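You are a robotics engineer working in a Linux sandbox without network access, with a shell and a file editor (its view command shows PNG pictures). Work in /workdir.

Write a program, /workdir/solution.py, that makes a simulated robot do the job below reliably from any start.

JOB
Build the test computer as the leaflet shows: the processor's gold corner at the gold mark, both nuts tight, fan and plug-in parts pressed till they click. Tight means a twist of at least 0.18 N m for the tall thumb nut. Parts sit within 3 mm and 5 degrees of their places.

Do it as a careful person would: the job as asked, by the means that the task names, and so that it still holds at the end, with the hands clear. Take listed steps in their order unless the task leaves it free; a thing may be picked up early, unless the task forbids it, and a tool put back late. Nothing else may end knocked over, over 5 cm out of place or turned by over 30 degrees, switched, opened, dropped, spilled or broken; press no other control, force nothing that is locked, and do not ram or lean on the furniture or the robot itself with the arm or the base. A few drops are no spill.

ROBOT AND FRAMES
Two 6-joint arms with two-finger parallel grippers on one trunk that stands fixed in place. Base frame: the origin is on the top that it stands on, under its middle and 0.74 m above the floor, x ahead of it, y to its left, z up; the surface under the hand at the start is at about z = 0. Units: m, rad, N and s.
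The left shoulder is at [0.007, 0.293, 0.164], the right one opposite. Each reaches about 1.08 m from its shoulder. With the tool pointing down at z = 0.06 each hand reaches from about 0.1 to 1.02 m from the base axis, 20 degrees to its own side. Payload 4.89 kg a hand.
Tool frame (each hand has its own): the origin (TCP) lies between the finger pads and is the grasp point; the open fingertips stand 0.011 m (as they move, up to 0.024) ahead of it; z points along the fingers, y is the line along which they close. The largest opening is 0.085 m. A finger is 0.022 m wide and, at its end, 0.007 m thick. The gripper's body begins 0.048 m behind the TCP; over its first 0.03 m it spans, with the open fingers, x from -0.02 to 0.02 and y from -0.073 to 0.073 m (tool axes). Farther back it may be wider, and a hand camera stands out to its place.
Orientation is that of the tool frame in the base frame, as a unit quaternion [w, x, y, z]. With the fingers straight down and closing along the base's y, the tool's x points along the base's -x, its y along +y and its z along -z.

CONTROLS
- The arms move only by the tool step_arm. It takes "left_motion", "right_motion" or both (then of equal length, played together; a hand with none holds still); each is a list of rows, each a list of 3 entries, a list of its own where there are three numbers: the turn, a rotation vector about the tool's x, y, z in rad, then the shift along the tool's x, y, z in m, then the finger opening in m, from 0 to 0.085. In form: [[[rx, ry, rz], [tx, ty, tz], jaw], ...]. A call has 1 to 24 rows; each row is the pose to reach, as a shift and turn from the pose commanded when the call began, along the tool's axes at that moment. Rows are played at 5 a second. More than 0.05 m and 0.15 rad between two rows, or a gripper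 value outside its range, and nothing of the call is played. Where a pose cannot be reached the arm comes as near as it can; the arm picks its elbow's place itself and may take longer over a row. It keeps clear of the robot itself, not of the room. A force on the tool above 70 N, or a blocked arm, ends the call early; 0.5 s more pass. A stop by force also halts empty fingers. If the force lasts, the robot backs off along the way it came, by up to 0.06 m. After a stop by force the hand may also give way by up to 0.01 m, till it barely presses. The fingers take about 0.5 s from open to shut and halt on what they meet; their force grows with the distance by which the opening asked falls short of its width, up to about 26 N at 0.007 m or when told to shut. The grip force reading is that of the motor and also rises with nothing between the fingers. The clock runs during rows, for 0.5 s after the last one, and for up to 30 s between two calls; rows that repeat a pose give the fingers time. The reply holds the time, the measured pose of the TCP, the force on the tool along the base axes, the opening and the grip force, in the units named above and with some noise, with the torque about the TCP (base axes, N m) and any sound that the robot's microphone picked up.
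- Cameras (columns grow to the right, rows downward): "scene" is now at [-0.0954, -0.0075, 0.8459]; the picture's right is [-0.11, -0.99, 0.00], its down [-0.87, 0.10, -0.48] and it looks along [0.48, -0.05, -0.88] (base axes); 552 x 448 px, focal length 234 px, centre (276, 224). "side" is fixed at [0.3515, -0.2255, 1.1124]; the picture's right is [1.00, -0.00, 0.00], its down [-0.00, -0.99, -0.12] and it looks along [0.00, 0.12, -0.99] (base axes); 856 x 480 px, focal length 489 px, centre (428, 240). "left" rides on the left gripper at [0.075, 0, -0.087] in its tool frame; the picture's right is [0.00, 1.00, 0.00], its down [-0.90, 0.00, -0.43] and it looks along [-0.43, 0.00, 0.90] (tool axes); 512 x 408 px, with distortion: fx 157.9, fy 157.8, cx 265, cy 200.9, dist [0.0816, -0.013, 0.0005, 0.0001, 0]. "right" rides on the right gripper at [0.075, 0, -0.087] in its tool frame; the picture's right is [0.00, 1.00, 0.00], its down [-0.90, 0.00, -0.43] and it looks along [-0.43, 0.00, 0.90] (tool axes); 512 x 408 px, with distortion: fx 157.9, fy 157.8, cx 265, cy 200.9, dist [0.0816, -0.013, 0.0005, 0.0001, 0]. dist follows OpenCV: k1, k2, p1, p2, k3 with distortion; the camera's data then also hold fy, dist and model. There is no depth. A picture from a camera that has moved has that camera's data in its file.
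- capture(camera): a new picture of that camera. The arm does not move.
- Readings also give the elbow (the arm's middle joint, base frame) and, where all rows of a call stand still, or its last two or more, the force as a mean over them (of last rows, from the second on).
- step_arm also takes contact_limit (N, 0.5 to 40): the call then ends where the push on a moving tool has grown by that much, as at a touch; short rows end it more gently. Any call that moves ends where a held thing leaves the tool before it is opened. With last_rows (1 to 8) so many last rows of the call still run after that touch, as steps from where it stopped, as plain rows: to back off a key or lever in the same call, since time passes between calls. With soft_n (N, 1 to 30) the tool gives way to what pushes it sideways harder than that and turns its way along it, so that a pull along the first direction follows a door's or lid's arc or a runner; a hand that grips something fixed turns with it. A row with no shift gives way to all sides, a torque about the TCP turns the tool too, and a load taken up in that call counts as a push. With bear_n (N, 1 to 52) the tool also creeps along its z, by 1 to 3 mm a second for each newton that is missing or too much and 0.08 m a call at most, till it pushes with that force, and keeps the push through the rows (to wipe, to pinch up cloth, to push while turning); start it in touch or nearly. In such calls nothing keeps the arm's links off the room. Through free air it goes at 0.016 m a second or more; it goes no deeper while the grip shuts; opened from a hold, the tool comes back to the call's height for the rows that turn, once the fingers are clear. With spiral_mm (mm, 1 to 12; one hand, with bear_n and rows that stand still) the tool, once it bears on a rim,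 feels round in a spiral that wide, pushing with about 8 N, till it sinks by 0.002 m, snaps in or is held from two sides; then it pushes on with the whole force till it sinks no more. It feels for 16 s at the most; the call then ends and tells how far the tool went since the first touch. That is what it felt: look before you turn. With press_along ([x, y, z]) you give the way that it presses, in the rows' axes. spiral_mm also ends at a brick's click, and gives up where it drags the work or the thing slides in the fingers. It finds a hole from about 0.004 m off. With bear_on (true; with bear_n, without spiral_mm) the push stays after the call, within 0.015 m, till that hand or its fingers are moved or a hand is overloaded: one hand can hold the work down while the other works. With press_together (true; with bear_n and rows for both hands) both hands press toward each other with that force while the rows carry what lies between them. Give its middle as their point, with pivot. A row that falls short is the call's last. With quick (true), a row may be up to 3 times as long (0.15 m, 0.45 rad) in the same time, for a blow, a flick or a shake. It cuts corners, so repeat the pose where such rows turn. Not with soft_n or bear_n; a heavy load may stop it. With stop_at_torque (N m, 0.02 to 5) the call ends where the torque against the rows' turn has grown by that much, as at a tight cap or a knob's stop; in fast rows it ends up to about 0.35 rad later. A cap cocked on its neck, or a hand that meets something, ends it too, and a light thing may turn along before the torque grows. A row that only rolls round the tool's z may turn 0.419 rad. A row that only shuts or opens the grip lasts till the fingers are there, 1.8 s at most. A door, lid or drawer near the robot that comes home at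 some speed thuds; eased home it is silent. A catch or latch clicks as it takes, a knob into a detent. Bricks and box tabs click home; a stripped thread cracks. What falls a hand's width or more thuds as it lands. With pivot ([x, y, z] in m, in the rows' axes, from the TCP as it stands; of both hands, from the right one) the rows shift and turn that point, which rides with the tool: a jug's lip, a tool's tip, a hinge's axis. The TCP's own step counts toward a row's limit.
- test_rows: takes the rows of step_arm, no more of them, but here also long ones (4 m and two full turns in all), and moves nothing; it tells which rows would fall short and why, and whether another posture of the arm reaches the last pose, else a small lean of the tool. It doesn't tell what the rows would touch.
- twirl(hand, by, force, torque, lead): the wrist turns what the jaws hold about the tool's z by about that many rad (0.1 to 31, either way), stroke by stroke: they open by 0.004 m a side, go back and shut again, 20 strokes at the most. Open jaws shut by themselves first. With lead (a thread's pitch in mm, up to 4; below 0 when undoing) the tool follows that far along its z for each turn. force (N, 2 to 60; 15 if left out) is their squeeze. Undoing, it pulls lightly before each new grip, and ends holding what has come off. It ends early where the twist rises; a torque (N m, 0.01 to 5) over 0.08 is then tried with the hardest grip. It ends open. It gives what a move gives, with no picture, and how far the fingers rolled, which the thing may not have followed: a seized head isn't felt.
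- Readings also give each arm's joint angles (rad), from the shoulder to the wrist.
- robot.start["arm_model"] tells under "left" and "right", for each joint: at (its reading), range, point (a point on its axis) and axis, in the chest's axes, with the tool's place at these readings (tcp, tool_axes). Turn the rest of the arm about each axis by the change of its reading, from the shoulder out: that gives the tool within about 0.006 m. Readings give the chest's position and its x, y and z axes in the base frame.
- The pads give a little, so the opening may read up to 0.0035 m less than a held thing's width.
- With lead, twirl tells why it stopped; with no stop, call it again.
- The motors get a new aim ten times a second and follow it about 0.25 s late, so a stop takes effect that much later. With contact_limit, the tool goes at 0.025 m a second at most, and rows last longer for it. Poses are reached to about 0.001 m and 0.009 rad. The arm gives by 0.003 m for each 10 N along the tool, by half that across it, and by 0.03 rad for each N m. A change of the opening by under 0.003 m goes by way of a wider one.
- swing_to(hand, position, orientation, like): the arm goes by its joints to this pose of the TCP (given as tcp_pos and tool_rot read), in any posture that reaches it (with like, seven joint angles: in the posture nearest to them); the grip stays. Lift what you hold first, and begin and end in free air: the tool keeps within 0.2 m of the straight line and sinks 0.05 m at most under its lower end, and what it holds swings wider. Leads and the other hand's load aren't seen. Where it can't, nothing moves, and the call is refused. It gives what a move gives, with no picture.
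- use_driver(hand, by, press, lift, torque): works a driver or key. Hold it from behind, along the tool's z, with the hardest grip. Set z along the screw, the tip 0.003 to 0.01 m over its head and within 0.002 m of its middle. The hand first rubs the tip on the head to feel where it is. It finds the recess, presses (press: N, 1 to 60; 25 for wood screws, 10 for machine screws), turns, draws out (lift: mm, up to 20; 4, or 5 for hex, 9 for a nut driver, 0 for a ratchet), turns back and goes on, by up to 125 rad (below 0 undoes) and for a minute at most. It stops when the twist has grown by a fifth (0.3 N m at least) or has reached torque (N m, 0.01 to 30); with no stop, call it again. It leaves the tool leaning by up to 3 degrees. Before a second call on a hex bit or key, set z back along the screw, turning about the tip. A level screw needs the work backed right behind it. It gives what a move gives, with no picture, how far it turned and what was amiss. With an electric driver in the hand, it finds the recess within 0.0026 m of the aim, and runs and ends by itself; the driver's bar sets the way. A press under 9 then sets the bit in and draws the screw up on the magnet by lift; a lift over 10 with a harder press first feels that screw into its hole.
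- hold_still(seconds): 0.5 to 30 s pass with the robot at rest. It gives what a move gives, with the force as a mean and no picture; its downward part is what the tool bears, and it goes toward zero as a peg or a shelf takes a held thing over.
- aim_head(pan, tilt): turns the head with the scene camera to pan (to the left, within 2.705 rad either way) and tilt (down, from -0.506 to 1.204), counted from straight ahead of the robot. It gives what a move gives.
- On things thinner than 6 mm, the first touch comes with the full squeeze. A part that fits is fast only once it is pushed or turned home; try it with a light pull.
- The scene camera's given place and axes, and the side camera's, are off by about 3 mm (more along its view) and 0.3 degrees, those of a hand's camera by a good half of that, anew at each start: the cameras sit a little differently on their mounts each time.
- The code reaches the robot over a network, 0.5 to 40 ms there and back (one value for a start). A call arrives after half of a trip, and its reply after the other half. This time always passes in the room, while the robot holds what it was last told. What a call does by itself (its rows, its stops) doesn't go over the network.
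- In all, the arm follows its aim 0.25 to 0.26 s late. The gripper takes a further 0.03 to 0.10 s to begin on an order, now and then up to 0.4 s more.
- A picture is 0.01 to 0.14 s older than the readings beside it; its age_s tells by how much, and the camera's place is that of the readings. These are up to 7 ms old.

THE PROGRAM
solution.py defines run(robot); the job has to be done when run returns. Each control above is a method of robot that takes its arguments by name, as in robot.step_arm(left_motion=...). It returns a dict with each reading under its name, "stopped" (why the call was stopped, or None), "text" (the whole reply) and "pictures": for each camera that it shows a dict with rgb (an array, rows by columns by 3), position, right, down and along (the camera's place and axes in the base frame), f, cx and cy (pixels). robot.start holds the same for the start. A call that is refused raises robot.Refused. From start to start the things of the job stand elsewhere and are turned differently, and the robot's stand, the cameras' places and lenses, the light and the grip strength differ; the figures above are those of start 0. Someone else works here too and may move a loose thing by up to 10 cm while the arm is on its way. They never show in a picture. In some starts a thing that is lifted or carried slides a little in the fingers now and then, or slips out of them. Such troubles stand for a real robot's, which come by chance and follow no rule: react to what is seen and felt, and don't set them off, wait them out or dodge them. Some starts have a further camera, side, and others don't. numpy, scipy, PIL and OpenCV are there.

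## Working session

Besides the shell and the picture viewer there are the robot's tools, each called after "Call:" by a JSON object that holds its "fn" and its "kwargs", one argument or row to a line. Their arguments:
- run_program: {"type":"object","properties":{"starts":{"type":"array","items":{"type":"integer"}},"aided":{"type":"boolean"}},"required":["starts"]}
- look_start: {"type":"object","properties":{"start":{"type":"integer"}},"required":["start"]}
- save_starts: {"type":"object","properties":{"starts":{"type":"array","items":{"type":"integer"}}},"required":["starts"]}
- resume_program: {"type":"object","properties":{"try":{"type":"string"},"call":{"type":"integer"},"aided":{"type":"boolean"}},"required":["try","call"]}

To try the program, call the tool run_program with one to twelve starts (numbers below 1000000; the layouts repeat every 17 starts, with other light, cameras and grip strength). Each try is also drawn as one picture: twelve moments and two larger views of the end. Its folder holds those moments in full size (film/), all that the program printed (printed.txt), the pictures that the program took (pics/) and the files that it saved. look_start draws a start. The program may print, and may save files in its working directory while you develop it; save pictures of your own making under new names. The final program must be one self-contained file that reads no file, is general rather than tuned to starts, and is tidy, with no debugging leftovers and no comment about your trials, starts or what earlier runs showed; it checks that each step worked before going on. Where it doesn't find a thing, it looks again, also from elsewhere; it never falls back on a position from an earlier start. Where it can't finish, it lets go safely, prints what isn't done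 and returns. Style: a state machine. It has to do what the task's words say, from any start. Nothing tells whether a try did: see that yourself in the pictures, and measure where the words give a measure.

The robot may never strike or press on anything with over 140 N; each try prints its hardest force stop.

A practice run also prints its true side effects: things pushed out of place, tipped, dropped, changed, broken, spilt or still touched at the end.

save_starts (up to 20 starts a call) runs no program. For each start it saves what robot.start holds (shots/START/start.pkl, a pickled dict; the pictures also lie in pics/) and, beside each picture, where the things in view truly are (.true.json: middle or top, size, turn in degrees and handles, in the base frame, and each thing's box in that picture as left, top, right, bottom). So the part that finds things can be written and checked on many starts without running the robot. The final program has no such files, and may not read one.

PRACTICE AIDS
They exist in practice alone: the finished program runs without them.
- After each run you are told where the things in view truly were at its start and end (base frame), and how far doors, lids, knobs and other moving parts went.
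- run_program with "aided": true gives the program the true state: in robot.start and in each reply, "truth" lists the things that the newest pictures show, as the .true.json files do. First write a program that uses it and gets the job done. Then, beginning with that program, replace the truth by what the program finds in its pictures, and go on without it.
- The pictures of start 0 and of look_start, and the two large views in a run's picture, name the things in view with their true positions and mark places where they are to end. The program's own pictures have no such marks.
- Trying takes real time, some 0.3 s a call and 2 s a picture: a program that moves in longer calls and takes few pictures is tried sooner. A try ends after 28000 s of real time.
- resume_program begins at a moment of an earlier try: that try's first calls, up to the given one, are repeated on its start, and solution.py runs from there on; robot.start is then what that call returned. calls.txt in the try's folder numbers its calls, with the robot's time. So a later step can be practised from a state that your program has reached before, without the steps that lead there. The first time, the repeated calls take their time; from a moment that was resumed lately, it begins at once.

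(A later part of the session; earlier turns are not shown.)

```bash
cd /workdir && wc -l src/*.py && cat src/k_job.py
```

```text
   178 src/a_geometry.py
   190 src/b_shape.py
   200 src/c_view.py
   131 src/d_models.py
   148 src/e_parts.py
   169 src/f_find.py
   275 src/g_hand.py
   323 src/h_plan.py
   233 src/i_cell.py
   445 src/k_job.py
  2292 total


# ----------------------------------------------------------------------------
# The job
# ----------------------------------------------------------------------------

NUT_TORQUE = 0.25  # N m
NUT_PITCH = 1.0
PATIENCE = 12      # troubles with one part before the job is given up
SWAYS = (-1, -1, 0.7, 0.7, -1, -1, 0.7, 0.7, -0.3, -0.3)  # to work a part in that rubs in its slot
DITHER = [(0, 0), (0, 0), (0, 1.2), (0, -1.2), (1.2, 0), (-1.2, 0)]  # where to aim, try by try


class Job:
    """The state machine: each state is a method that returns the next state."""

    def __init__(self, robot):
        self.cell = Cell(robot)
        self.rig, self.bench = self.cell.rig, self.cell.bench
        self.part = self.hand = None  # the part whose turn it is, and the hand that deals with it
        self.reviews = 0
        self.begin_afresh()

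    def begin_afresh(self):
        self.troubles = self.attempts = self.misses = self.rounds = self.thumbings = 0
        self.last_seen, self.guesses, self.views = None, [], []
        self.pick = self.put = self.meeting = None
        self.shunned = []
        self.watched = self.leaning = False

    def run(self):
        state = self.survey
        while state:
            try:
                state = state()
            except (Trouble, self.rig.robot.Refused) as trouble:
                print(f"{self.part.name if self.part else 'bench'}: {trouble}")
                self.troubles += 1
                if state in (self.give_up, self.finish):
                    break
                state = self.recover if self.troubles <= PATIENCE else self.give_up
        undone = [part.name for part in self.bench.parts if not (part.fitted and self.bench.sits_right(part))]
        print("Not done: " + ", ".join(undone) if undone else "The test computer is built.")

    # Finding

    def survey(self):
        cell = self.cell
        first = cell.find_mainboard()
        close, wide = [], []
        for hand in cell.hands:
            close += cell.look_from(hand, cell.board_poses(hand))
            wide += cell.look_from(hand, cell.overview_poses(hand))
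        if len(close) < 4 or cell.calibrate(close, first + wide) < 0.55:
            raise Trouble("the pictures of the mainboard do not agree")
        cell.take_stock(close + wide, thorough=False)
        return self.next_part

    def next_part(self):
        self.begin_afresh()
        self.part = next((part for part in self.bench.parts if not part.fitted), None)
        if self.part is None:
            return self.review
        return self.find if self.part.pose is None else self.inspect

    def find(self):
        """Look for the part round where it was last, then over the whole bench."""
        part, cell = self.part, self.cell
        if not self.guesses and self.last_seen is not None:
            around_here, self.last_seen = self.last_seen, None
            self.guesses = cell.guesses(part, cell.look_round(around_here), grid_of(around_here, 130, 130), 0.05)[:2]
        if self.guesses:
            part.pose = self.guesses.pop(0)
        else:
            self.rounds += 1
            cell.take_stock(cell.look_over_bench(((110, -50), (-50, 110), (200, -130))[self.rounds % 3]), thorough=True)
        if part.pose is None:
            raise Trouble("it is not to be seen")
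        return self.inspect

    def inspect(self):
        part = self.part
        self.views = self.cell.close_views(part)
        if not (self.views and self.cell.recognise(part, self.views)):
            if not part.decoys:
                self.last_seen = part.middle
            part.decoys.append(part.middle)
            part.pose = None
            raise Trouble("it is not where it seemed to be")
        self.cell.measure_neighbours(part, self.views)
        part.decoys, self.guesses = [], []
        return self.judge

    def judge(self):
        """A part that is in its seat already needs only what is still missing."""
        part, fastening = self.part, self.part.design.fastening
        beside, above = self.bench.astray(part)
        self.leaning = fastening == CLICKED and part.fast and beside < 10 and above < 3.5
        if self.bench.sits_right(part) and (part.fast or fastening == LAID) or self.leaning and part.straightenings >= 2:
            part.fitted = True
            return self.next_part
        self.attempts += 1
        if self.attempts > PATIENCE:
            return self.give_up
        if fastening == SCREWED and beside < 4 and above < part.design.entered:
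            return self.screw
        if fastening == CLICKED and not self.leaning and beside < 4 and above < 7 and self.thumbings < 2:
            return self.thumb
        part.straightenings += self.leaning
        return self.plan

    # Taking

    def plan(self):
        part, hands = self.part, self.cell.hands
        grips = [grip for grip in part.design.grips
                 if all(max(apart(part.pose @ grip.pose, tool)) > 15 for tool in self.shunned)]
        direct, cost = plan_direct(hands, self.bench, part, part.pose, grips)
        self.pick, self.put, self.meeting = *(direct or (None, None)), None
        if cost > 18 and not self.leaning:
            picks = reaches(hands, part.design, grips, [part.pose], self.bench.things(part), 150)
            passed, passed_cost = plan_handover(picks, self.bench, part)
            if passed_cost + 3 < cost:
                self.pick, self.put, self.meeting = passed
            elif not direct and picks:
                self.pick = picks[0]
        if self.pick is None:
            self.shunned = []
            raise Trouble("there is no room to take it")
        self.hand = self.pick.hand
        return self.approach

    def approach(self):
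        """Come near, and see whether the part is still there."""
        part, hand, cell, crown = self.part, self.hand, self.cell, self.part.design.crown
        cell.park(hand.other)
        self.shunned.append(self.pick.tool)
        cell.go(hand, self.pick.tool @ shift(0, 0, -45), self.pick.opening)
        view = hand.look()
        _, pose = cell.measure(part, part.pose, self.views + [view])
        moved = norm(carry(pose, crown) - carry(part.pose, crown)).max() > 3
        if moved or likeness(part.design.shape, pose[None], [view], screens=self.bench.things(part))[0] < 0.35:
            self.shunned.pop()
            hand.advance(-30)
            raise Trouble("it is no longer as it was")
        part.pose = pose
        return self.grasp

    def grasp(self):
        part, hand, grip = self.part, self.hand, self.pick.grip
        self.reach_in(hand, part.pose @ grip.pose)
        if grip.bite < 7 and fingers(grip.width).at(raised(hand.aim, -2.5)).gap(self.bench.things(part)) < 0:
            self.feel_ground(hand, grip)
        hand.set_jaw(0)
        if not hand.pinches(grip):
            hand.let_go(self.pick.opening)
            raise Trouble("the fingers did not close on it as they should")
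        pose, part.pose = part.pose, None
        hand.take(part, grip, pose)
        if self.leaning:
            return self.straighten
        if hand.lift(30, contact_limit=15) and hand.holding:
            hand.let_go(self.pick.opening)
            part.pose = pose
            raise Trouble("it does not come free")
        part.fast = False
        self.check_hold()
        self.shunned.pop()
        if self.put is None:
            return self.set_down
        return self.carry_over if self.meeting is None else self.hand_over

    def reach_in(self, hand, goal):
        """Slide the open fingers round a part."""
        hand.settle(goal @ shift(0, 0, -26), fingertips(hand.opening), (0.65, 0.65, 1.0))
        if hand.advance(26, 8, wait=1, contact_limit=6) and apart(hand.tool, goal)[0] > 2.5:
            hand.advance(-45)
            raise Trouble("the fingers met something")

    def feel_ground(self, hand, grip):
        """Bring the fingers so low that they will just clear the ground when they shut, and reach farther."""
        planned, growth = hand.aim, (tip_depth(grip.width) - tip_depth(hand.opening)) * -hand.aim[2, 2]
        if hand.lift(-growth - 5, 1, contact_limit=3):
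            hand.move(raised(planned, hand.tool[2, 3] - planned[2, 3] + growth + 0.2), wait=1)
        else:
            hand.move(planned, wait=1)

    def check_hold(self):
        if not self.hand.pinches(self.hand.grip):
            raise Trouble("it has slipped in the fingers, or out of them")

    def hand_over(self):
        giver, taker, grip, cell = self.hand, self.hand.other, self.put.grip, self.cell
        cell.go(giver, self.meeting @ inverse(giver.carried))
        self.check_hold()
        opening = min(WIDE, grip.width + 10)
        cell.go(taker, giver.load @ grip.pose @ shift(0, 0, -60), opening)
        if not cell.measure_load(giver, [giver.look(), taker.look()]):
            raise Trouble("it is not seen in the fingers")
        if hands_clear(self.part.design, giver.present_grip(), grip, opening) < 0.5:
            raise Trouble("it has moved too far in the fingers to be passed on")
        self.reach_in(taker, giver.load @ grip.pose)
        taker.set_jaw(0)
        if not taker.pinches(grip):
            taker.let_go(opening)
            raise Trouble("the other hand did not get hold of it")
        taker.take(self.part, grip, giver.load)
        self.hand = taker
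        giver.let_go(giver.opening + 8, 60)
        self.check_hold()
        return self.carry_over

    def regrip(self):
        """The part sits so in the fingers that it can't be fitted: pass it to the other hand, or put it down."""
        hand = self.hand
        passed, _ = plan_handover([Reach(hand, hand.present_grip(), hand.load, hand.opening, 0)], self.bench, self.part)
        if passed is None:
            return self.set_down
        _, self.put, self.meeting = passed
        self.cell.park(hand.other)
        return self.hand_over

    def set_down(self):
        """Put the part on a clear spot, to take it anew."""
        hand = self.hand
        self.cell.park(hand.other)
        spots = list(itertools.islice(clear_spots(hand, self.bench), 16))
        if not spots:
            raise Trouble("there is no clear spot for it")
        handy = (spot for spot in spots if plan_direct(self.cell.hands, self.bench, self.part, spot, self.part.design.grips)[0])
        self.cell.go(hand, raised(next(handy, spots[0]) @ inverse(hand.carried), 25))
        hand.lift(-40, 4, contact_limit=3)
        self.part.pose = hand.load
        hand.let_go(hand.opening + 10)
        return self.inspect

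    # Fitting

    def seat(self):
        return self.bench.seat_near(self.part, self.put.pose)

    def height(self):
        """How far the held part is above its seat."""
        return self.hand.load[2, 3] - self.seat()[2, 3]

    def carry_over(self):
        hand, lead = self.hand, self.part.design.lead
        self.cell.park(hand.other)
        self.cell.go(hand, raised(self.seat() @ inverse(hand.carried), lead + 14))
        self.check_hold()
        self.watched = self.cell.watch(hand.other, lead + 14)
        return self.aim

    def look_with_both(self):
        return [self.hand.look()] + ([self.hand.other.look()] if self.watched else [])

    def aim(self):
        hand, cell = self.hand, self.cell
        self.check_hold()
        views = self.look_with_both()
        if not cell.measure_load(hand, views):
            raise Trouble("it is not seen in the fingers")
        cell.measure_board(views)
        goal = self.seat() @ inverse(hand.carried)
        if hand.arm.solve(goal, hand.joints) is None or hand_boxes(round(hand.opening + 3)).at(goal).gap(self.bench.things()) < -1.5:
            return self.regrip
        return self.insert

    def insert(self):
        """Lower the part till it bears, and feel for the way in if it has met the rim."""
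        hand, design = self.hand, self.part.design
        goal = self.seat() @ shift(*DITHER[self.misses % len(DITHER)], 0) @ inverse(hand.carried)
        foot = carry(hand.carried, design.foot)
        self.rig.heard.clear()
        for _ in range(3):
            hand.settle(raised(goal, design.lead + 2), foot, (0.45, 0.45, 1.5))
            hand.lift(-design.lead - 6, 2, contact_limit=4)
            self.check_hold()
            if self.height() < 3 or hand.offset(goal, foot)[:2].max() < 1:
                break
        hand.bear(5)
        if self.height() > design.entered:
            hand.bear(10, spiral_mm=3)
        if self.height() > design.entered:
            return self.withdraw
        return self.push_home if design.fastening == CLICKED else self.release

    def push_home(self):
        hand = self.hand
        self.press((10, 16, 22), SWAYS)
        if self.part.fast:
            return self.release
        hand.ease()
        seen = self.cell.measure_load(hand, self.look_with_both())
        way = carry(hand.load, self.part.design.foot) - carry(self.seat(), self.part.design.foot)
        return self.release if seen and (abs(way) < (2, 2, 3)).all() else self.withdraw

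    def press(self, forces, sways=(0,) * 5):
        """Press ever harder till the part clicks."""
        for force in forces:
            if not self.rig.has_heard("snap"):
                self.hand.bear(force, sways)
        self.part.fast = self.rig.has_heard("snap")

    def withdraw(self):
        self.misses += 1
        self.hand.ease()
        self.hand.lift(self.part.design.lead + 14 - self.height())
        if self.misses % len(DITHER) == 0:
            raise Trouble("it does not go in")
        return self.aim

    def straighten(self):
        """Bring the top of a part that leans in its slot back over its foot."""
        hand = self.hand
        goal = self.seat() @ inverse(hand.carried)
        for _ in range(4):
            lean = (inverse(hand.tool) @ goal)[1, 3]
            if abs(lean) > 0.4:
                hand.move(hand.aim @ shift(0, lean, 0), 1.5, wait=1)
        self.watched = False
        return self.release

    def release(self):
        hand, part = self.hand, self.part
        hand.ease()
        part.pose = raised(self.seat(), self.height() if part.design.fastening == SCREWED else 0)
        hand.let_go(hand.opening + self.put.opening - hand.grip.width)
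        return self.screw if part.design.fastening == SCREWED else self.check

    def come_above(self, grips, pose):
        """Bring a hand above one of the grips on the part. Returns that Reach."""
        ways = reaches(self.cell.hands, self.part.design, grips, [pose], self.bench.things(self.part), 1)
        if not ways:
            raise Trouble("there is no room above it")
        way = min(ways, key=lambda way: way.cost + 2 * (way.hand is not self.hand))
        self.hand, self.watched = way.hand, False
        self.cell.park(way.hand.other)
        self.cell.go(way.hand, raised(way.tool, 30), way.grip.width and way.grip.width + 9)
        return way

    def screw(self):
        """Run the nut down with long strokes of the wrist, then tighten it."""
        part = self.part
        seat = self.bench.seats(part)[0]
        height = part.pose[2, 3] - seat[2, 3]
        way = self.come_above(part.design.from_above(NUT_HEAD, 8), raised(seat, height))
        hand, sense = way.hand, way.hand.arm.axes[5] @ way.hand.arm.tool[:3, 2]
        self.reach_in(hand, way.tool)
        for _ in range(int(height / NUT_PITCH)):
            hand.roll(-2.9 - sense * hand.joints[5])
            hand.set_jaw(0)
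            stopped = not hand.pinches(way.grip) or hand.roll(5.8, stop_at_torque=0.12)
            hand.set_jaw(NUT_HEAD + 9)
            if stopped:
                break
            hand.lift(-NUT_PITCH * 5.8 / (2 * np.pi))
        for _ in range(3):
            reply = self.rig.call("twirl", hand=hand.side, by=12, force=15, torque=NUT_TORQUE, lead=NUT_PITCH)
            hand.aim = hand.tool
            if reply["stopped"]:
                break
        part.pose, part.fast = seat, "torque asked for" in str(reply["stopped"])
        hand.let_go(NUT_HEAD + 9)
        return self.check

    def thumb(self):
        """Press the part home with the tips of the shut fingers."""
        part = self.part
        self.thumbings += 1
        seat = self.bench.seat_near(part, part.pose)
        hand = self.come_above(part.design.from_above(0, -1), raised(seat, part.pose[2, 3] - seat[2, 3])).hand
        self.rig.heard.clear()
        hand.lift(-22)
        hand.lift(-18, 2, contact_limit=4)
        self.press((15, 25, 35))
        hand.lift(55)
        hand.set_jaw(WIDE)
        part.pose = seat
        return self.check

    def check(self):
        """See whether the part sits at its place; in doubt, take a closer look."""
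        part = self.part
        views = self.look_with_both()
        self.cell.measure_board(views)
        merit, pose = self.cell.measure_near(part, self.bench.seat_near(part, part.pose), views)
        expected, part.pose = part.pose, pose
        if merit < 0.35 or not self.bench.sits_right(part) or not part.fast and part.design.fastening != LAID:
            part.pose = expected
            return self.inspect
        part.fitted = True
        part.pose = self.bench.seat_near(part, pose)
        return self.next_part

    def review(self):
        """See that the plug-in parts have not been pushed askew since they were fitted."""
        self.reviews += 1
        views = []
        for part in self.bench.parts:
            if part.design.fastening == CLICKED and part.design is not FAN and self.reviews <= 3:
                if not (views and all(view.sees_well(part.middle + part.design.size * Z / 2) for view in views)):
                    views = self.cell.close_views(part)
                    self.cell.measure_board(views)
                merit, pose = self.cell.measure_near(part, part.pose, views) if views else (0, None)
                if merit > 0.5:
                    part.pose = pose
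                    part.fitted = self.bench.sits_right(part) or part.straightenings >= 2
        return self.finish if all(part.fitted for part in self.bench.parts) else self.next_part

    # Ending, well or badly

    def recover(self):
        """Get back to a known state after a step that has not worked."""
        part = self.part
        if part is None:
            return self.survey if not self.reviews else self.review
        for hand in self.cell.hands:
            if hand.part:
                hand.set_jaw(0)
                if hand.holding:
                    self.hand = hand
                    return self.regrip if hand.pinches(hand.grip) else self.set_down
                self.last_seen, hand.part = hand.load[:3, 3], None
                hand.lift(max(0, 120 - hand.aim[2, 3]))
        return self.find if part.pose is None else self.inspect

    def give_up(self):
        for self.hand in self.cell.hands:
            if self.hand.holding:
                try:
                    self.set_down()
                except Trouble:
                    self.hand.lift(-self.hand.aim[2, 3], contact_limit=3)
                    self.hand.let_go(self.hand.opening + 10)
        return self.finish

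    def finish(self):
        for hand in sorted(self.cell.hands, key=lambda hand: hand is self.hand):
            self.cell.park(hand)
        return None


def run(robot):
    Job(robot).run()
```

```bash
cd /workdir && cat src/e_parts.py src/g_hand.py
```

```text
# ----------------------------------------------------------------------------
# The parts, and the ways to hold them
# ----------------------------------------------------------------------------

def flat_holds(xs, ys, zs, across="xy"):
    """Places to pinch a box; the jaws close along each hold's y."""
    whole = block(xs, ys, zs)
    ways = {"x": turn(Z, 90), "y": SAME, "z": turn(X, 90)}
    return total(Boxes(whole.poses @ ways[axis], abs(whole.halves @ ways[axis][:3, :3])) for axis in across)


def round_holds(radius, zs):
    return total(block((-1, 1), (-radius, radius), zs).at(turn(Z, angle)) for angle in range(0, 180, 15))


class Grip:
    """The tool's pose in the part's frame; the width, middle and depth of what it pinches; a cost for weak or lopsided holds."""

    def __init__(self, pose, width, core, bite=0.0, cost=0.0):
        self.pose, self.width, self.core, self.bite, self.cost = pose, width, core, bite, cost


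def grips_on(pose, half, middle):
    section = np.array([(x, 0, z) for x in spread(-half[0], half[0], 1) for z in spread(-half[2], half[2], 1)])
    width = round(2 * half[1], 1)
    for square, slant in itertools.product((0, 90, 180, 270), (0, -20, 20, 45)):
        facing = pose @ turn(Y, square + slant)
        points = carry(turn(Y, -square - slant), section)
        side = points[:, 0].max()
        offsets = list(np.linspace(10 - side, side - 10, 1 + 2 * min(3, int((side - 10) / 5)))) if side > 15 else [0]
        for offset in offsets + ([-side - 5, side + 5] if 4 < side < 15 else []):
            strip = points[abs(points[:, 0] - offset) < 11]
            entry = strip[:, 2].min() - 0.5
            for depth in (2.5, 4, 6, 8.5, 12, 17, 24):
                touched = strip[strip[:, 2] < entry + depth]
                breadth, _, bite = np.ptp(touched, axis=0) + 1
                if depth < bite + 4.5:
                    lever = carry(inverse(facing), middle) - touched.mean(0)
                    cost = (0.12 * abs(slant) + 0.12 * abs(lever[0]) + 0.04 * abs(lever[2]) + 20 / depth + 4 / bite
                            + 15 / np.hypot(breadth, bite) + 0.15 * (depth - bite))
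                    tool = facing @ shift(offset, 0, entry + depth - tip_depth(width))
                    yield from (Grip(tool @ turn(Z, flip), width, pose[:3, 3], bite, cost) for flip in (0, 180))


def corner_grips(width, depth, cost):
    """Slanted grips on a square plate with only the corners of the fingers, which reach down to the given depth."""
    tool = shift(0, 0, depth) @ DOWN @ turn(Y, 45) @ shift(11, 0, -tip_depth(width))
    return [Grip(turn(Z, yaw) @ tool, width, np.array([0, 0, depth + 2.3]), cost=cost) for yaw in (0, 90, 180, 270)]


LAID, CLICKED, SCREWED = range(3)


class Design:
    """A kind of part.

    holds: where it may be pinched; turns: under how many turns about its upright it is the same;
    rests: how it may lie, the likeliest first; fastening: what keeps it in its seat;
    lead: how far above its seat it may first touch; entered: below which height it is past the rim;
    leeway: how far its top may be beside its place; rolls: whether it is round about its upright;
    guises: turns about its middle that change only its print; special: further grips.
    """

    def __init__(self, shape, holds, turns, rests, fastening, lead, entered, leeway=3.5, rolls=False, guises=(), special=()):
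        self.shape, self.holds, self.rests, self.fastening = shape, holds, rests, fastening
        self.lead, self.entered, self.leeway, self.rolls, self.special = lead, entered, leeway, rolls, list(special)
        self.turns = [turn(Z, 360 * k / turns) for k in range(turns)]
        self.middle, self.size = shape.middle, shape.size
        self.guises = [shift(*self.middle) @ guise @ shift(*-self.middle) for guise in guises]
        self.foot = np.array([(i, j, 0) for i, j in CORNERS]) * 0.35 * self.size
        self.top = (self.middle + self.size / 2) * Z
        self.crown = self.top + self.foot * (not rolls)

    def grips(self):
        every = [grip for pose, half in zip(self.holds.poses, self.holds.halves) for grip in grips_on(pose, half, self.middle)]
        return sorted(every + self.special, key=lambda grip: grip.cost)

    def from_above(self, width, bite):
        """Upright grips on the middle of its top, turned four ways."""
        tool = shift(*self.top) @ DOWN @ shift(0, 0, bite - tip_depth(width))
        return [Grip(tool @ turn(Z, yaw), width, self.top - Z) for yaw in (0, 90, 180, 270)]


UPRIGHT, UPTURNED = SAME, turn(Y, 180)
ON_EDGE_OR_FLAT = [UPRIGHT, turn(X, 90), turn(X, -90)]
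MEMORY_HOLDS = flat_holds(around(0, 126), around(0, 5.8), (7, 33.2), "y") + flat_holds(around(0, 126), around(0, 4), (-0.4, 33.2), "z")
CARD_HOLDS = flat_holds((-8, 4), (-18, 6), (32, 52), "x") + total(flat_holds(around(0, 1.6), ys, (8, 53), "z") for ys in ((25, 40), (-40, -25)))
PROCESSOR_HOLDS = flat_holds(around(0, 37.8), around(0, 37.8), (0, 1.6)) + flat_holds(around(0, 30.8), around(0, 30.8), (1.6, 4.8))
NUT_HEAD = 25.4

PROCESSOR = Design(processor_shape(), PROCESSOR_HOLDS, 1, [UPRIGHT, UPTURNED], LAID, 9, 1.8,
                   guises=[turn(Z, 90), turn(Z, 180), turn(Z, 270)], special=corner_grips(37.8, -2, 1) + corner_grips(30.8, 2.1, 5))
COPPER_BLOCK = Design(copper_shape(), flat_holds(around(0, 37.4), around(0, 37.4), (5.5, 8)), 4, [UPRIGHT], LAID, 4, 0.9)
COOLER = Design(cooler_shape(), flat_holds(around(0, 50), around(0, 50), (0, 30)), 2,
                [UPRIGHT, turn(Y, 90), turn(Y, -90), UPTURNED], LAID, 18, 1.8)
NUT = Design(nut_shape(), round_holds(NUT_HEAD / 2, (28, 38)), 12, [UPRIGHT, turn(X, 77), UPTURNED], SCREWED, 11, 7.5, rolls=True)
FAN = Design(fan_shape(), flat_holds(around(0, 50), around(0, 50), (0, 15)), 4, [UPRIGHT, UPTURNED], CLICKED, 7, 5.2)
RED_MEMORY, BLUE_MEMORY = (Design(memory_shape(colour), MEMORY_HOLDS, 1, ON_EDGE_OR_FLAT, CLICKED, 10, 11, 1.9, guises=[turn(Z, 180)])
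                           for colour in (RED, BLUE))
CARD = Design(card_shape(), CARD_HOLDS, 1, [turn(X, 9) @ turn(Y, -90), turn(Y, 90)], CLICKED, 9, 6.6, 3.0)
BUZZER = Design(buzzer_shape(), round_holds(8.3, (8, 22.4)), 2, [turn(Y, 90), UPTURNED], CLICKED, 8, 6.5, rolls=True)
BATTERY = Design(battery_shape(), flat_holds(around(0, 18), around(0, 85), (0, 21), "xz"), 2, [UPRIGHT, turn(Y, 90), turn(Y, -90)],
                 LAID, 9, 1.8, guises=[turn(Y, 90), turn(Y, -90), turn(Y, 180)])
DISK = Design(disk_shape(), flat_holds(around(0, 70), around(0, 12), (0, 100), "yx"), 1, ON_EDGE_OR_FLAT, CLICKED, 26, 15, 4.5,
              guises=[turn(X, 180)])


class Part:
    """One part: its seat on the mainboard, its holder if it comes in one, and where it is now (None: not known)."""

    def __init__(self, name, design, seat, holder=None):
        self.name, self.design, self.seat = name, design, shift(*seat)
        self.holder = holder and shift(*holder)
        self.pose = None
        self.fast = False  # it has clicked, or has been screwed tight
        self.fitted = False
        self.straightenings = 0
        self.decoys = []  # places where something only looked like it

    @property
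    def boxes(self):
        return self.design.shape.boxes.at(self.pose)

    @property
    def middle(self):
        return carry(self.pose, self.design.middle)

    @property
    def top(self):
        return self.boxes.bounds()[1][:, 2].max()


def parts_list():
    """The parts in the leaflet's order."""
    memory = zip((RED_MEMORY, BLUE_MEMORY) * 2, MEMORY_ROWS, (-230, -190, -270, -310))
    return [Part("processor", PROCESSOR, (35, 28, 26), (-65, 190, 18)),
            Part("copper block", COPPER_BLOCK, (35, 28, 31), (-65, 260, 18)),
            Part("cooler", COOLER, (35, 28, 39)),
            *(Part(f"nut {k + 1}", NUT, (x, y, 44)) for k, (x, y) in enumerate(STUDS)),
            Part("fan", FAN, (35, 28, 69)),
            *(Part(f"memory module {k + 1}", design, (2, row, 22), (-15, y, 9)) for k, (design, row, y) in enumerate(memory)),
            Part("network card", CARD, (-30, 45, 22)),
            Part("buzzer", BUZZER, (-61, -33, 21)),
            Part("battery", BATTERY, (-71, 35, 20)),
            Part("disk drive", DISK, (26.7, 115.8, 20), (120, 325, 8))]


# ----------------------------------------------------------------------------
# The robot
# ----------------------------------------------------------------------------

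STIFFNESS = 3.6  # N for each mm that the arm gives
UNSTICKING = np.array([0.25, 0.25, 0.25, 0.6, 0.6, 0.6])  # degrees by which each joint surely moves
SIGNS = np.array(list(itertools.product((-1, 1), repeat=6)))


class Arm:
    """The kinematics of one arm."""

    def __init__(self, model, chest):
        self.moving = [k for k, axis in enumerate(model["axis"]) if any(axis)]
        self.rest = np.array(model["at"])[self.moving]
        self.limits = np.array(model["range"])[self.moving]
        self.points = carry(chest, 1000 * np.array(model["point"])[self.moving])
        self.axes = unit(np.array(model["axis"])[self.moving] @ chest[:3, :3].T)
        tool_axes = Rotation.from_matrix(np.array(model["tool_axes"]).T).as_matrix()
        self.tool = chest @ frame(tool_axes, 1000 * np.array(model["tcp"]))

        foot, shoulder, elbow, wrist, middle, flange = self.points
        across, along = unit(shoulder - foot), self.tool[:3, 2]
        hinge = flange - 100 * along
        # Foot, shoulder, upper arm, elbow, forearm and three wrist housings, each with the last joint that moves it.
        links = [(0, foot - 164 * Z, foot + 70 * Z, 62, across), (0, foot, shoulder + 65 * across, 58, Z),
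                 (1, shoulder, elbow + 131 * across, 48, across), (2, elbow - 35 * across, elbow + 195 * across, 55, elbow - wrist),
                 (2, elbow, wrist, 40, across), (3, wrist - 55 * across, middle, 40, self.axes[4]),
                 (3, middle + 0.55 * (middle - hinge), hinge, 40, across), (4, hinge - 55 * along, flange, 40, self.axes[4])]
        self.link_joints = [link[0] for link in links]
        self.link_boxes = total(beam(start, end, half, half, y_hint=hint) for _, start, end, half, hint in links)

    def motions(self, joints):
        """How the part of the arm beyond each joint has moved from the rest pose."""
        poses = [SAME]
        for angle, point, axis in zip(joints - self.rest, self.points, self.axes):
            rot = cv2.Rodrigues(angle * axis)[0]
            poses.append(poses[-1] @ frame(rot, point - rot @ point))
        return np.array(poses[1:])

    def forward(self, joints):
        return self.motions(joints)[-1] @ self.tool

    def links(self, joints):
        return self.link_boxes.at(self.motions(joints)[self.link_joints])

    def allows(self, joints):
        inside = (joints > self.limits[:, 0] + 0.08).all() and (joints < self.limits[:, 1] - 0.08).all()
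        return inside and 0.4 < joints[2] < 2.69 and 0.4 < joints[4] < np.pi - 0.4

    def solve(self, goal, joints=None):
        """The joints for a pose, near the given ones or in the elbow-up posture; None if it is out of easy reach."""
        afresh = joints is None
        if afresh:
            x, y, _ = goal[:3, 3] - 240 * goal[:3, 2] - self.points[0]
            if np.hypot(x, y) < 150:
                return None
            joints = np.array([self.axes[0, 2] * np.arctan2(y, x) - np.arcsin(134 / np.hypot(x, y)), 0.2, 1.9, 2.1, 1.57, 0])
            joints[5] = (self.axes[5] @ self.tool[:3, 2]) * np.radians(untwist(inverse(self.forward(joints)) @ goal)[5])
        for _ in range(30):
            motions = self.motions(joints)
            tool = motions[-1] @ self.tool
            error = np.r_[(goal[:3, 3] - tool[:3, 3]) / 300, cv2.Rodrigues(goal[:3, :3] @ tool[:3, :3].T)[0].ravel()]
            if norm(error) < 1e-3:
                if afresh:
                    joints[5] = (joints[5] + np.pi) % (2 * np.pi) - np.pi
                return joints if self.allows(joints) else None
            axes = np.einsum("nij,nj->ni", motions[:, :3, :3], self.axes)
            points = np.einsum("nij,nj->ni", motions[:, :3, :3], self.points) + motions[:, :3, 3]
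            slopes = np.c_[np.cross(axes, tool[:3, 3] - points) / 300, axes].T
            step = np.linalg.solve(slopes.T @ slopes + 1e-4 * np.eye(len(joints)), slopes.T @ error)
            joints = joints + step * min(1, 0.5 / abs(step).max())
        return None

    def swing(self, start, end, step=46.0):
        """Rows, as joints, that turn all joints evenly from start to end."""
        probes = [self.forward(start + (end - start) * share) for share in np.linspace(0, 1, 7)]
        distance, angle = np.max([apart(one, two) for one, two in zip(probes, probes[1:])], 0)
        count = int(np.ceil(6 * max(distance / step, angle / 8.2, 0.1)))
        return [start + (end - start) * k / count for k in range(1, count + 1)]

    def line(self, start, goal):
        """The joints along a straight line from a posture to a pose, or None."""
        path, tool = [start], self.forward(start)
        for pose in straight(tool, goal, 35) if apart(tool, goal)[0] > 8 else []:
            path.append(self.solve(pose, path[-1]))
            if path[-1] is None:
                return None
        return path


class Hand:
    """One arm with its gripper and camera."""

    def __init__(self, rig, side, start):
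        self.rig, self.side = rig, side
        self.sign = 1 if side == "left" else -1
        chest = frame(np.array(start["chest axes"]).T, 1000 * np.array(start["chest position"]))
        self.arm = Arm(start["arm_model"][side], chest)
        self.read(start)
        self.aim, self.jaw = self.tool, min(self.opening, WIDE)
        self.mount = MOUNT
        self.white = None     # how the kitting board's grey looks to its camera
        self.camera_biases = []
        self.part = None      # what it holds,
        self.carried = None   # that part's pose in the tool's frame,
        self.grip = None      # and the grip that it took
        self.home = shift(300, 360 * self.sign, 280) @ DOWN
        self.home_joints = self.arm.solve(self.home)
        self.home_body = self.arm.links(self.home_joints) + hand_boxes(WIDE).at(self.home)

    def read(self, reply):
        w, x, y, z = reply[self.side + "_tool_rot"]
        self.tool = frame(Rotation.from_quat([x, y, z, w]).as_matrix(), 1000 * np.array(reply[self.side + "_tcp_pos"]))
        self.opening = 1000 * reply[self.side + "_opening"]
        self.force = np.array(reply.get(self.side + "_mean force", reply[self.side + "_force"]))
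        self.torque = np.array(reply[self.side + "_torque"])
        self.joints = np.array(reply[self.side + "_joint angles"])[self.arm.moving]

    @property
    def other(self):
        return self.rig.right if self is self.rig.left else self.rig.left

    @property
    def holding(self):
        return self.part is not None and self.opening > 0.7

    def pinches(self, grip):
        """Whether the opening is what this grip should give."""
        return self.opening > 0.7 and abs(self.opening - grip.width) < 3.6

    @property
    def load(self):
        """The pose of the part that it holds."""
        return self.tool @ self.carried

    def gripper(self, opening=None):
        """The gripper and its load, in the tool's frame."""
        boxes = hand_boxes(round(min(WIDE, self.opening if opening is None else opening), 1))
        return boxes + self.part.design.shape.boxes.at(self.carried) if self.part else boxes

    def body(self):
        return self.arm.links(self.joints) + self.gripper().at(self.tool)

    def rows(self, poses):
        steps = [untwist(inverse(self.aim) @ pose) for pose in poses]
        return [[np.radians(step[3:]).tolist(), (step[:3] / 1000).tolist(), self.jaw / 1000] for step in steps]

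    def play(self, poses, **options):
        """Pass through the poses, one a row. Returns why the arm stopped, or None."""
        for first in range(0, len(poses), 24):
            some = poses[first:first + 24]
            reply = self.rig.call("step_arm", **{self.side + "_motion": self.rows(some)}, **options)
            stopped = reply["stopped"] or ("out of reach" if "out of reach" in reply["text"] else None)
            if stopped:
                self.aim = nearest_between(self.aim, some[-1], self.tool) if "row's line" in stopped else self.tool
                return stopped
            distance, angle = apart(self.tool, some[-1])
            self.aim = self.tool if norm(self.force) < 3 and (distance > 3 or angle > 1.5) else some[-1]
        return None

    def move(self, goal, step=45.0, wait=0, **options):
        """Go straight to a pose."""
        return self.play(straight(self.aim, goal, step) + [goal] * wait, **options)

    def offset(self, goal, points):
        """How far the tool's points are, along each axis, from where a pose has them."""
        return abs(carry(self.tool, points) - carry(goal, points)).max(0)

    def settle(self, goal, points, tolerance):
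        """Bring the tool's points to where a pose has them.

        The joints stick and can't make very small steps, so each try begins with a step aside.
        """
        self.move(goal, 8, wait=1)
        errors, here = [], self.arm.forward(self.joints)
        steps = [difference(self.arm.forward(self.joints + np.radians(signs * UNSTICKING)), here) for signs in SIGNS]
        steps = sorted((step for step in steps if 0 < step[2] < 6), key=lambda step: norm(step[:2]))[:6]
        for attempt, step in enumerate(2 * steps):
            if (self.offset(goal, points) < np.multiply(tolerance, 1 + attempt / 10)).all():
                break
            errors.append(difference(self.aim, self.tool))
            aim = nudged(goal, np.sum(errors, 0) / (len(errors) + 2))
            self.play([nudged(aim, step)] * 2 + [aim] * 2)

    def lift(self, height, step=10.0, **options):
        return self.move(raised(self.aim, height), step, **options)

    def advance(self, distance, step=10.0, **options):
        return self.move(self.aim @ shift(0, 0, distance), step, **options)

    def roll(self, angle, **options):
        """Turn about the tool's z by so many radians."""
        count = int(np.ceil(abs(angle) / 0.41))
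        return self.play([self.aim @ turn(Z, np.degrees(angle * k / count)) for k in range(1, count + 1)], **options)

    def bear(self, force, sways=(0, 0, 0), **options):
        """Press straight down with a force, which stays after the call; sway sideways by so much, row by row."""
        along = unit(np.cross(self.aim[:3, 1], Z))
        rows = self.rows([shift(*sway * along) @ self.aim for sway in sways])
        reply = self.rig.call("step_arm", **{self.side + "_motion": rows}, bear_n=force, press_along=(-self.aim[2, :3]).tolist(), **options)
        if reply["stopped"]:
            self.aim = self.tool
        else:
            line = self.tool if options else self.aim
            self.aim = raised(line, self.tool[2, 3] - line[2, 3] - reply[self.side + "_force"][2] / STIFFNESS)

    def ease(self):
        """Take the push off."""
        if self.tool[2, 3] - self.aim[2, 3] > 0.7:
            self.lift(self.tool[2, 3] - self.aim[2, 3] - 0.4, 3)

    def set_jaw(self, opening):
        self.jaw = float(np.clip(opening, 0, WIDE))
        self.play([self.aim] * 2)

    def take(self, part, grip, pose):
        """Note that the fingers have shut on a part at a pose; they draw it to their middle."""
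        slip = untwist(inverse(self.tool) @ pose @ grip.pose) * (1, 0, 1, 0, 1, 0)
        self.part, self.grip, self.carried = part, grip, twist(slip) @ inverse(grip.pose)

    def present_grip(self):
        return Grip(inverse(self.carried), self.grip.width, self.grip.core, self.grip.bite)

    def let_go(self, opening, distance=45):
        self.set_jaw(opening)
        self.part = None
        self.advance(-distance)

    def look(self):
        picture = self.rig.robot.capture(camera=self.side)["pictures"][self.side]
        # The picture's own pose is the steadier reading, but has a constant offset from the tool's.
        stated = picture_pose(picture) @ inverse(MOUNT)
        self.camera_biases.append(difference(self.tool, stated))
        tool = nudged(stated, np.median(self.camera_biases, 0))
        return View(picture, self, tool, self.other.arm.links(self.other.joints) + self.arm.links(self.joints)[:4])


def picture_pose(picture):
    axes = np.column_stack([picture["right"], picture["down"], picture["along"]])
    return frame(Rotation.from_matrix(axes).as_matrix(), 1000 * np.asarray(picture["position"]))


def straight(start, goal, step=45.0):
    """Rows along the straight line from start to goal."""
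    six = difference(goal, start)
    count = int(max(1, np.ceil(norm(six[:3]) / step - 1e-6), np.ceil(norm(six[3:]) / 8.2)))
    return [nudged(start, six * k / count) for k in range(1, count + 1)]


def nearest_between(start, end, pose):
    six = difference(end, start)
    return nudged(start, six * np.clip(difference(pose, start)[:3] @ six[:3] / (six[:3] @ six[:3] + 1e-6), 0, 1))


class Rig:
    """The robot with its two hands."""

    def __init__(self, robot):
        self.robot = robot
        self.left, self.right = self.hands = [Hand(self, side, robot.start) for side in ("left", "right")]
        self.heard = []

    def call(self, control, **arguments):
        reply = getattr(self.robot, control)(**arguments)
        for hand in self.hands:
            hand.read(reply)
        if reply.get("heard"):
            self.heard.append(str(reply["heard"]))
        return reply

    def has_heard(self, sound):
        return any(sound in sounds for sounds in self.heard)
```

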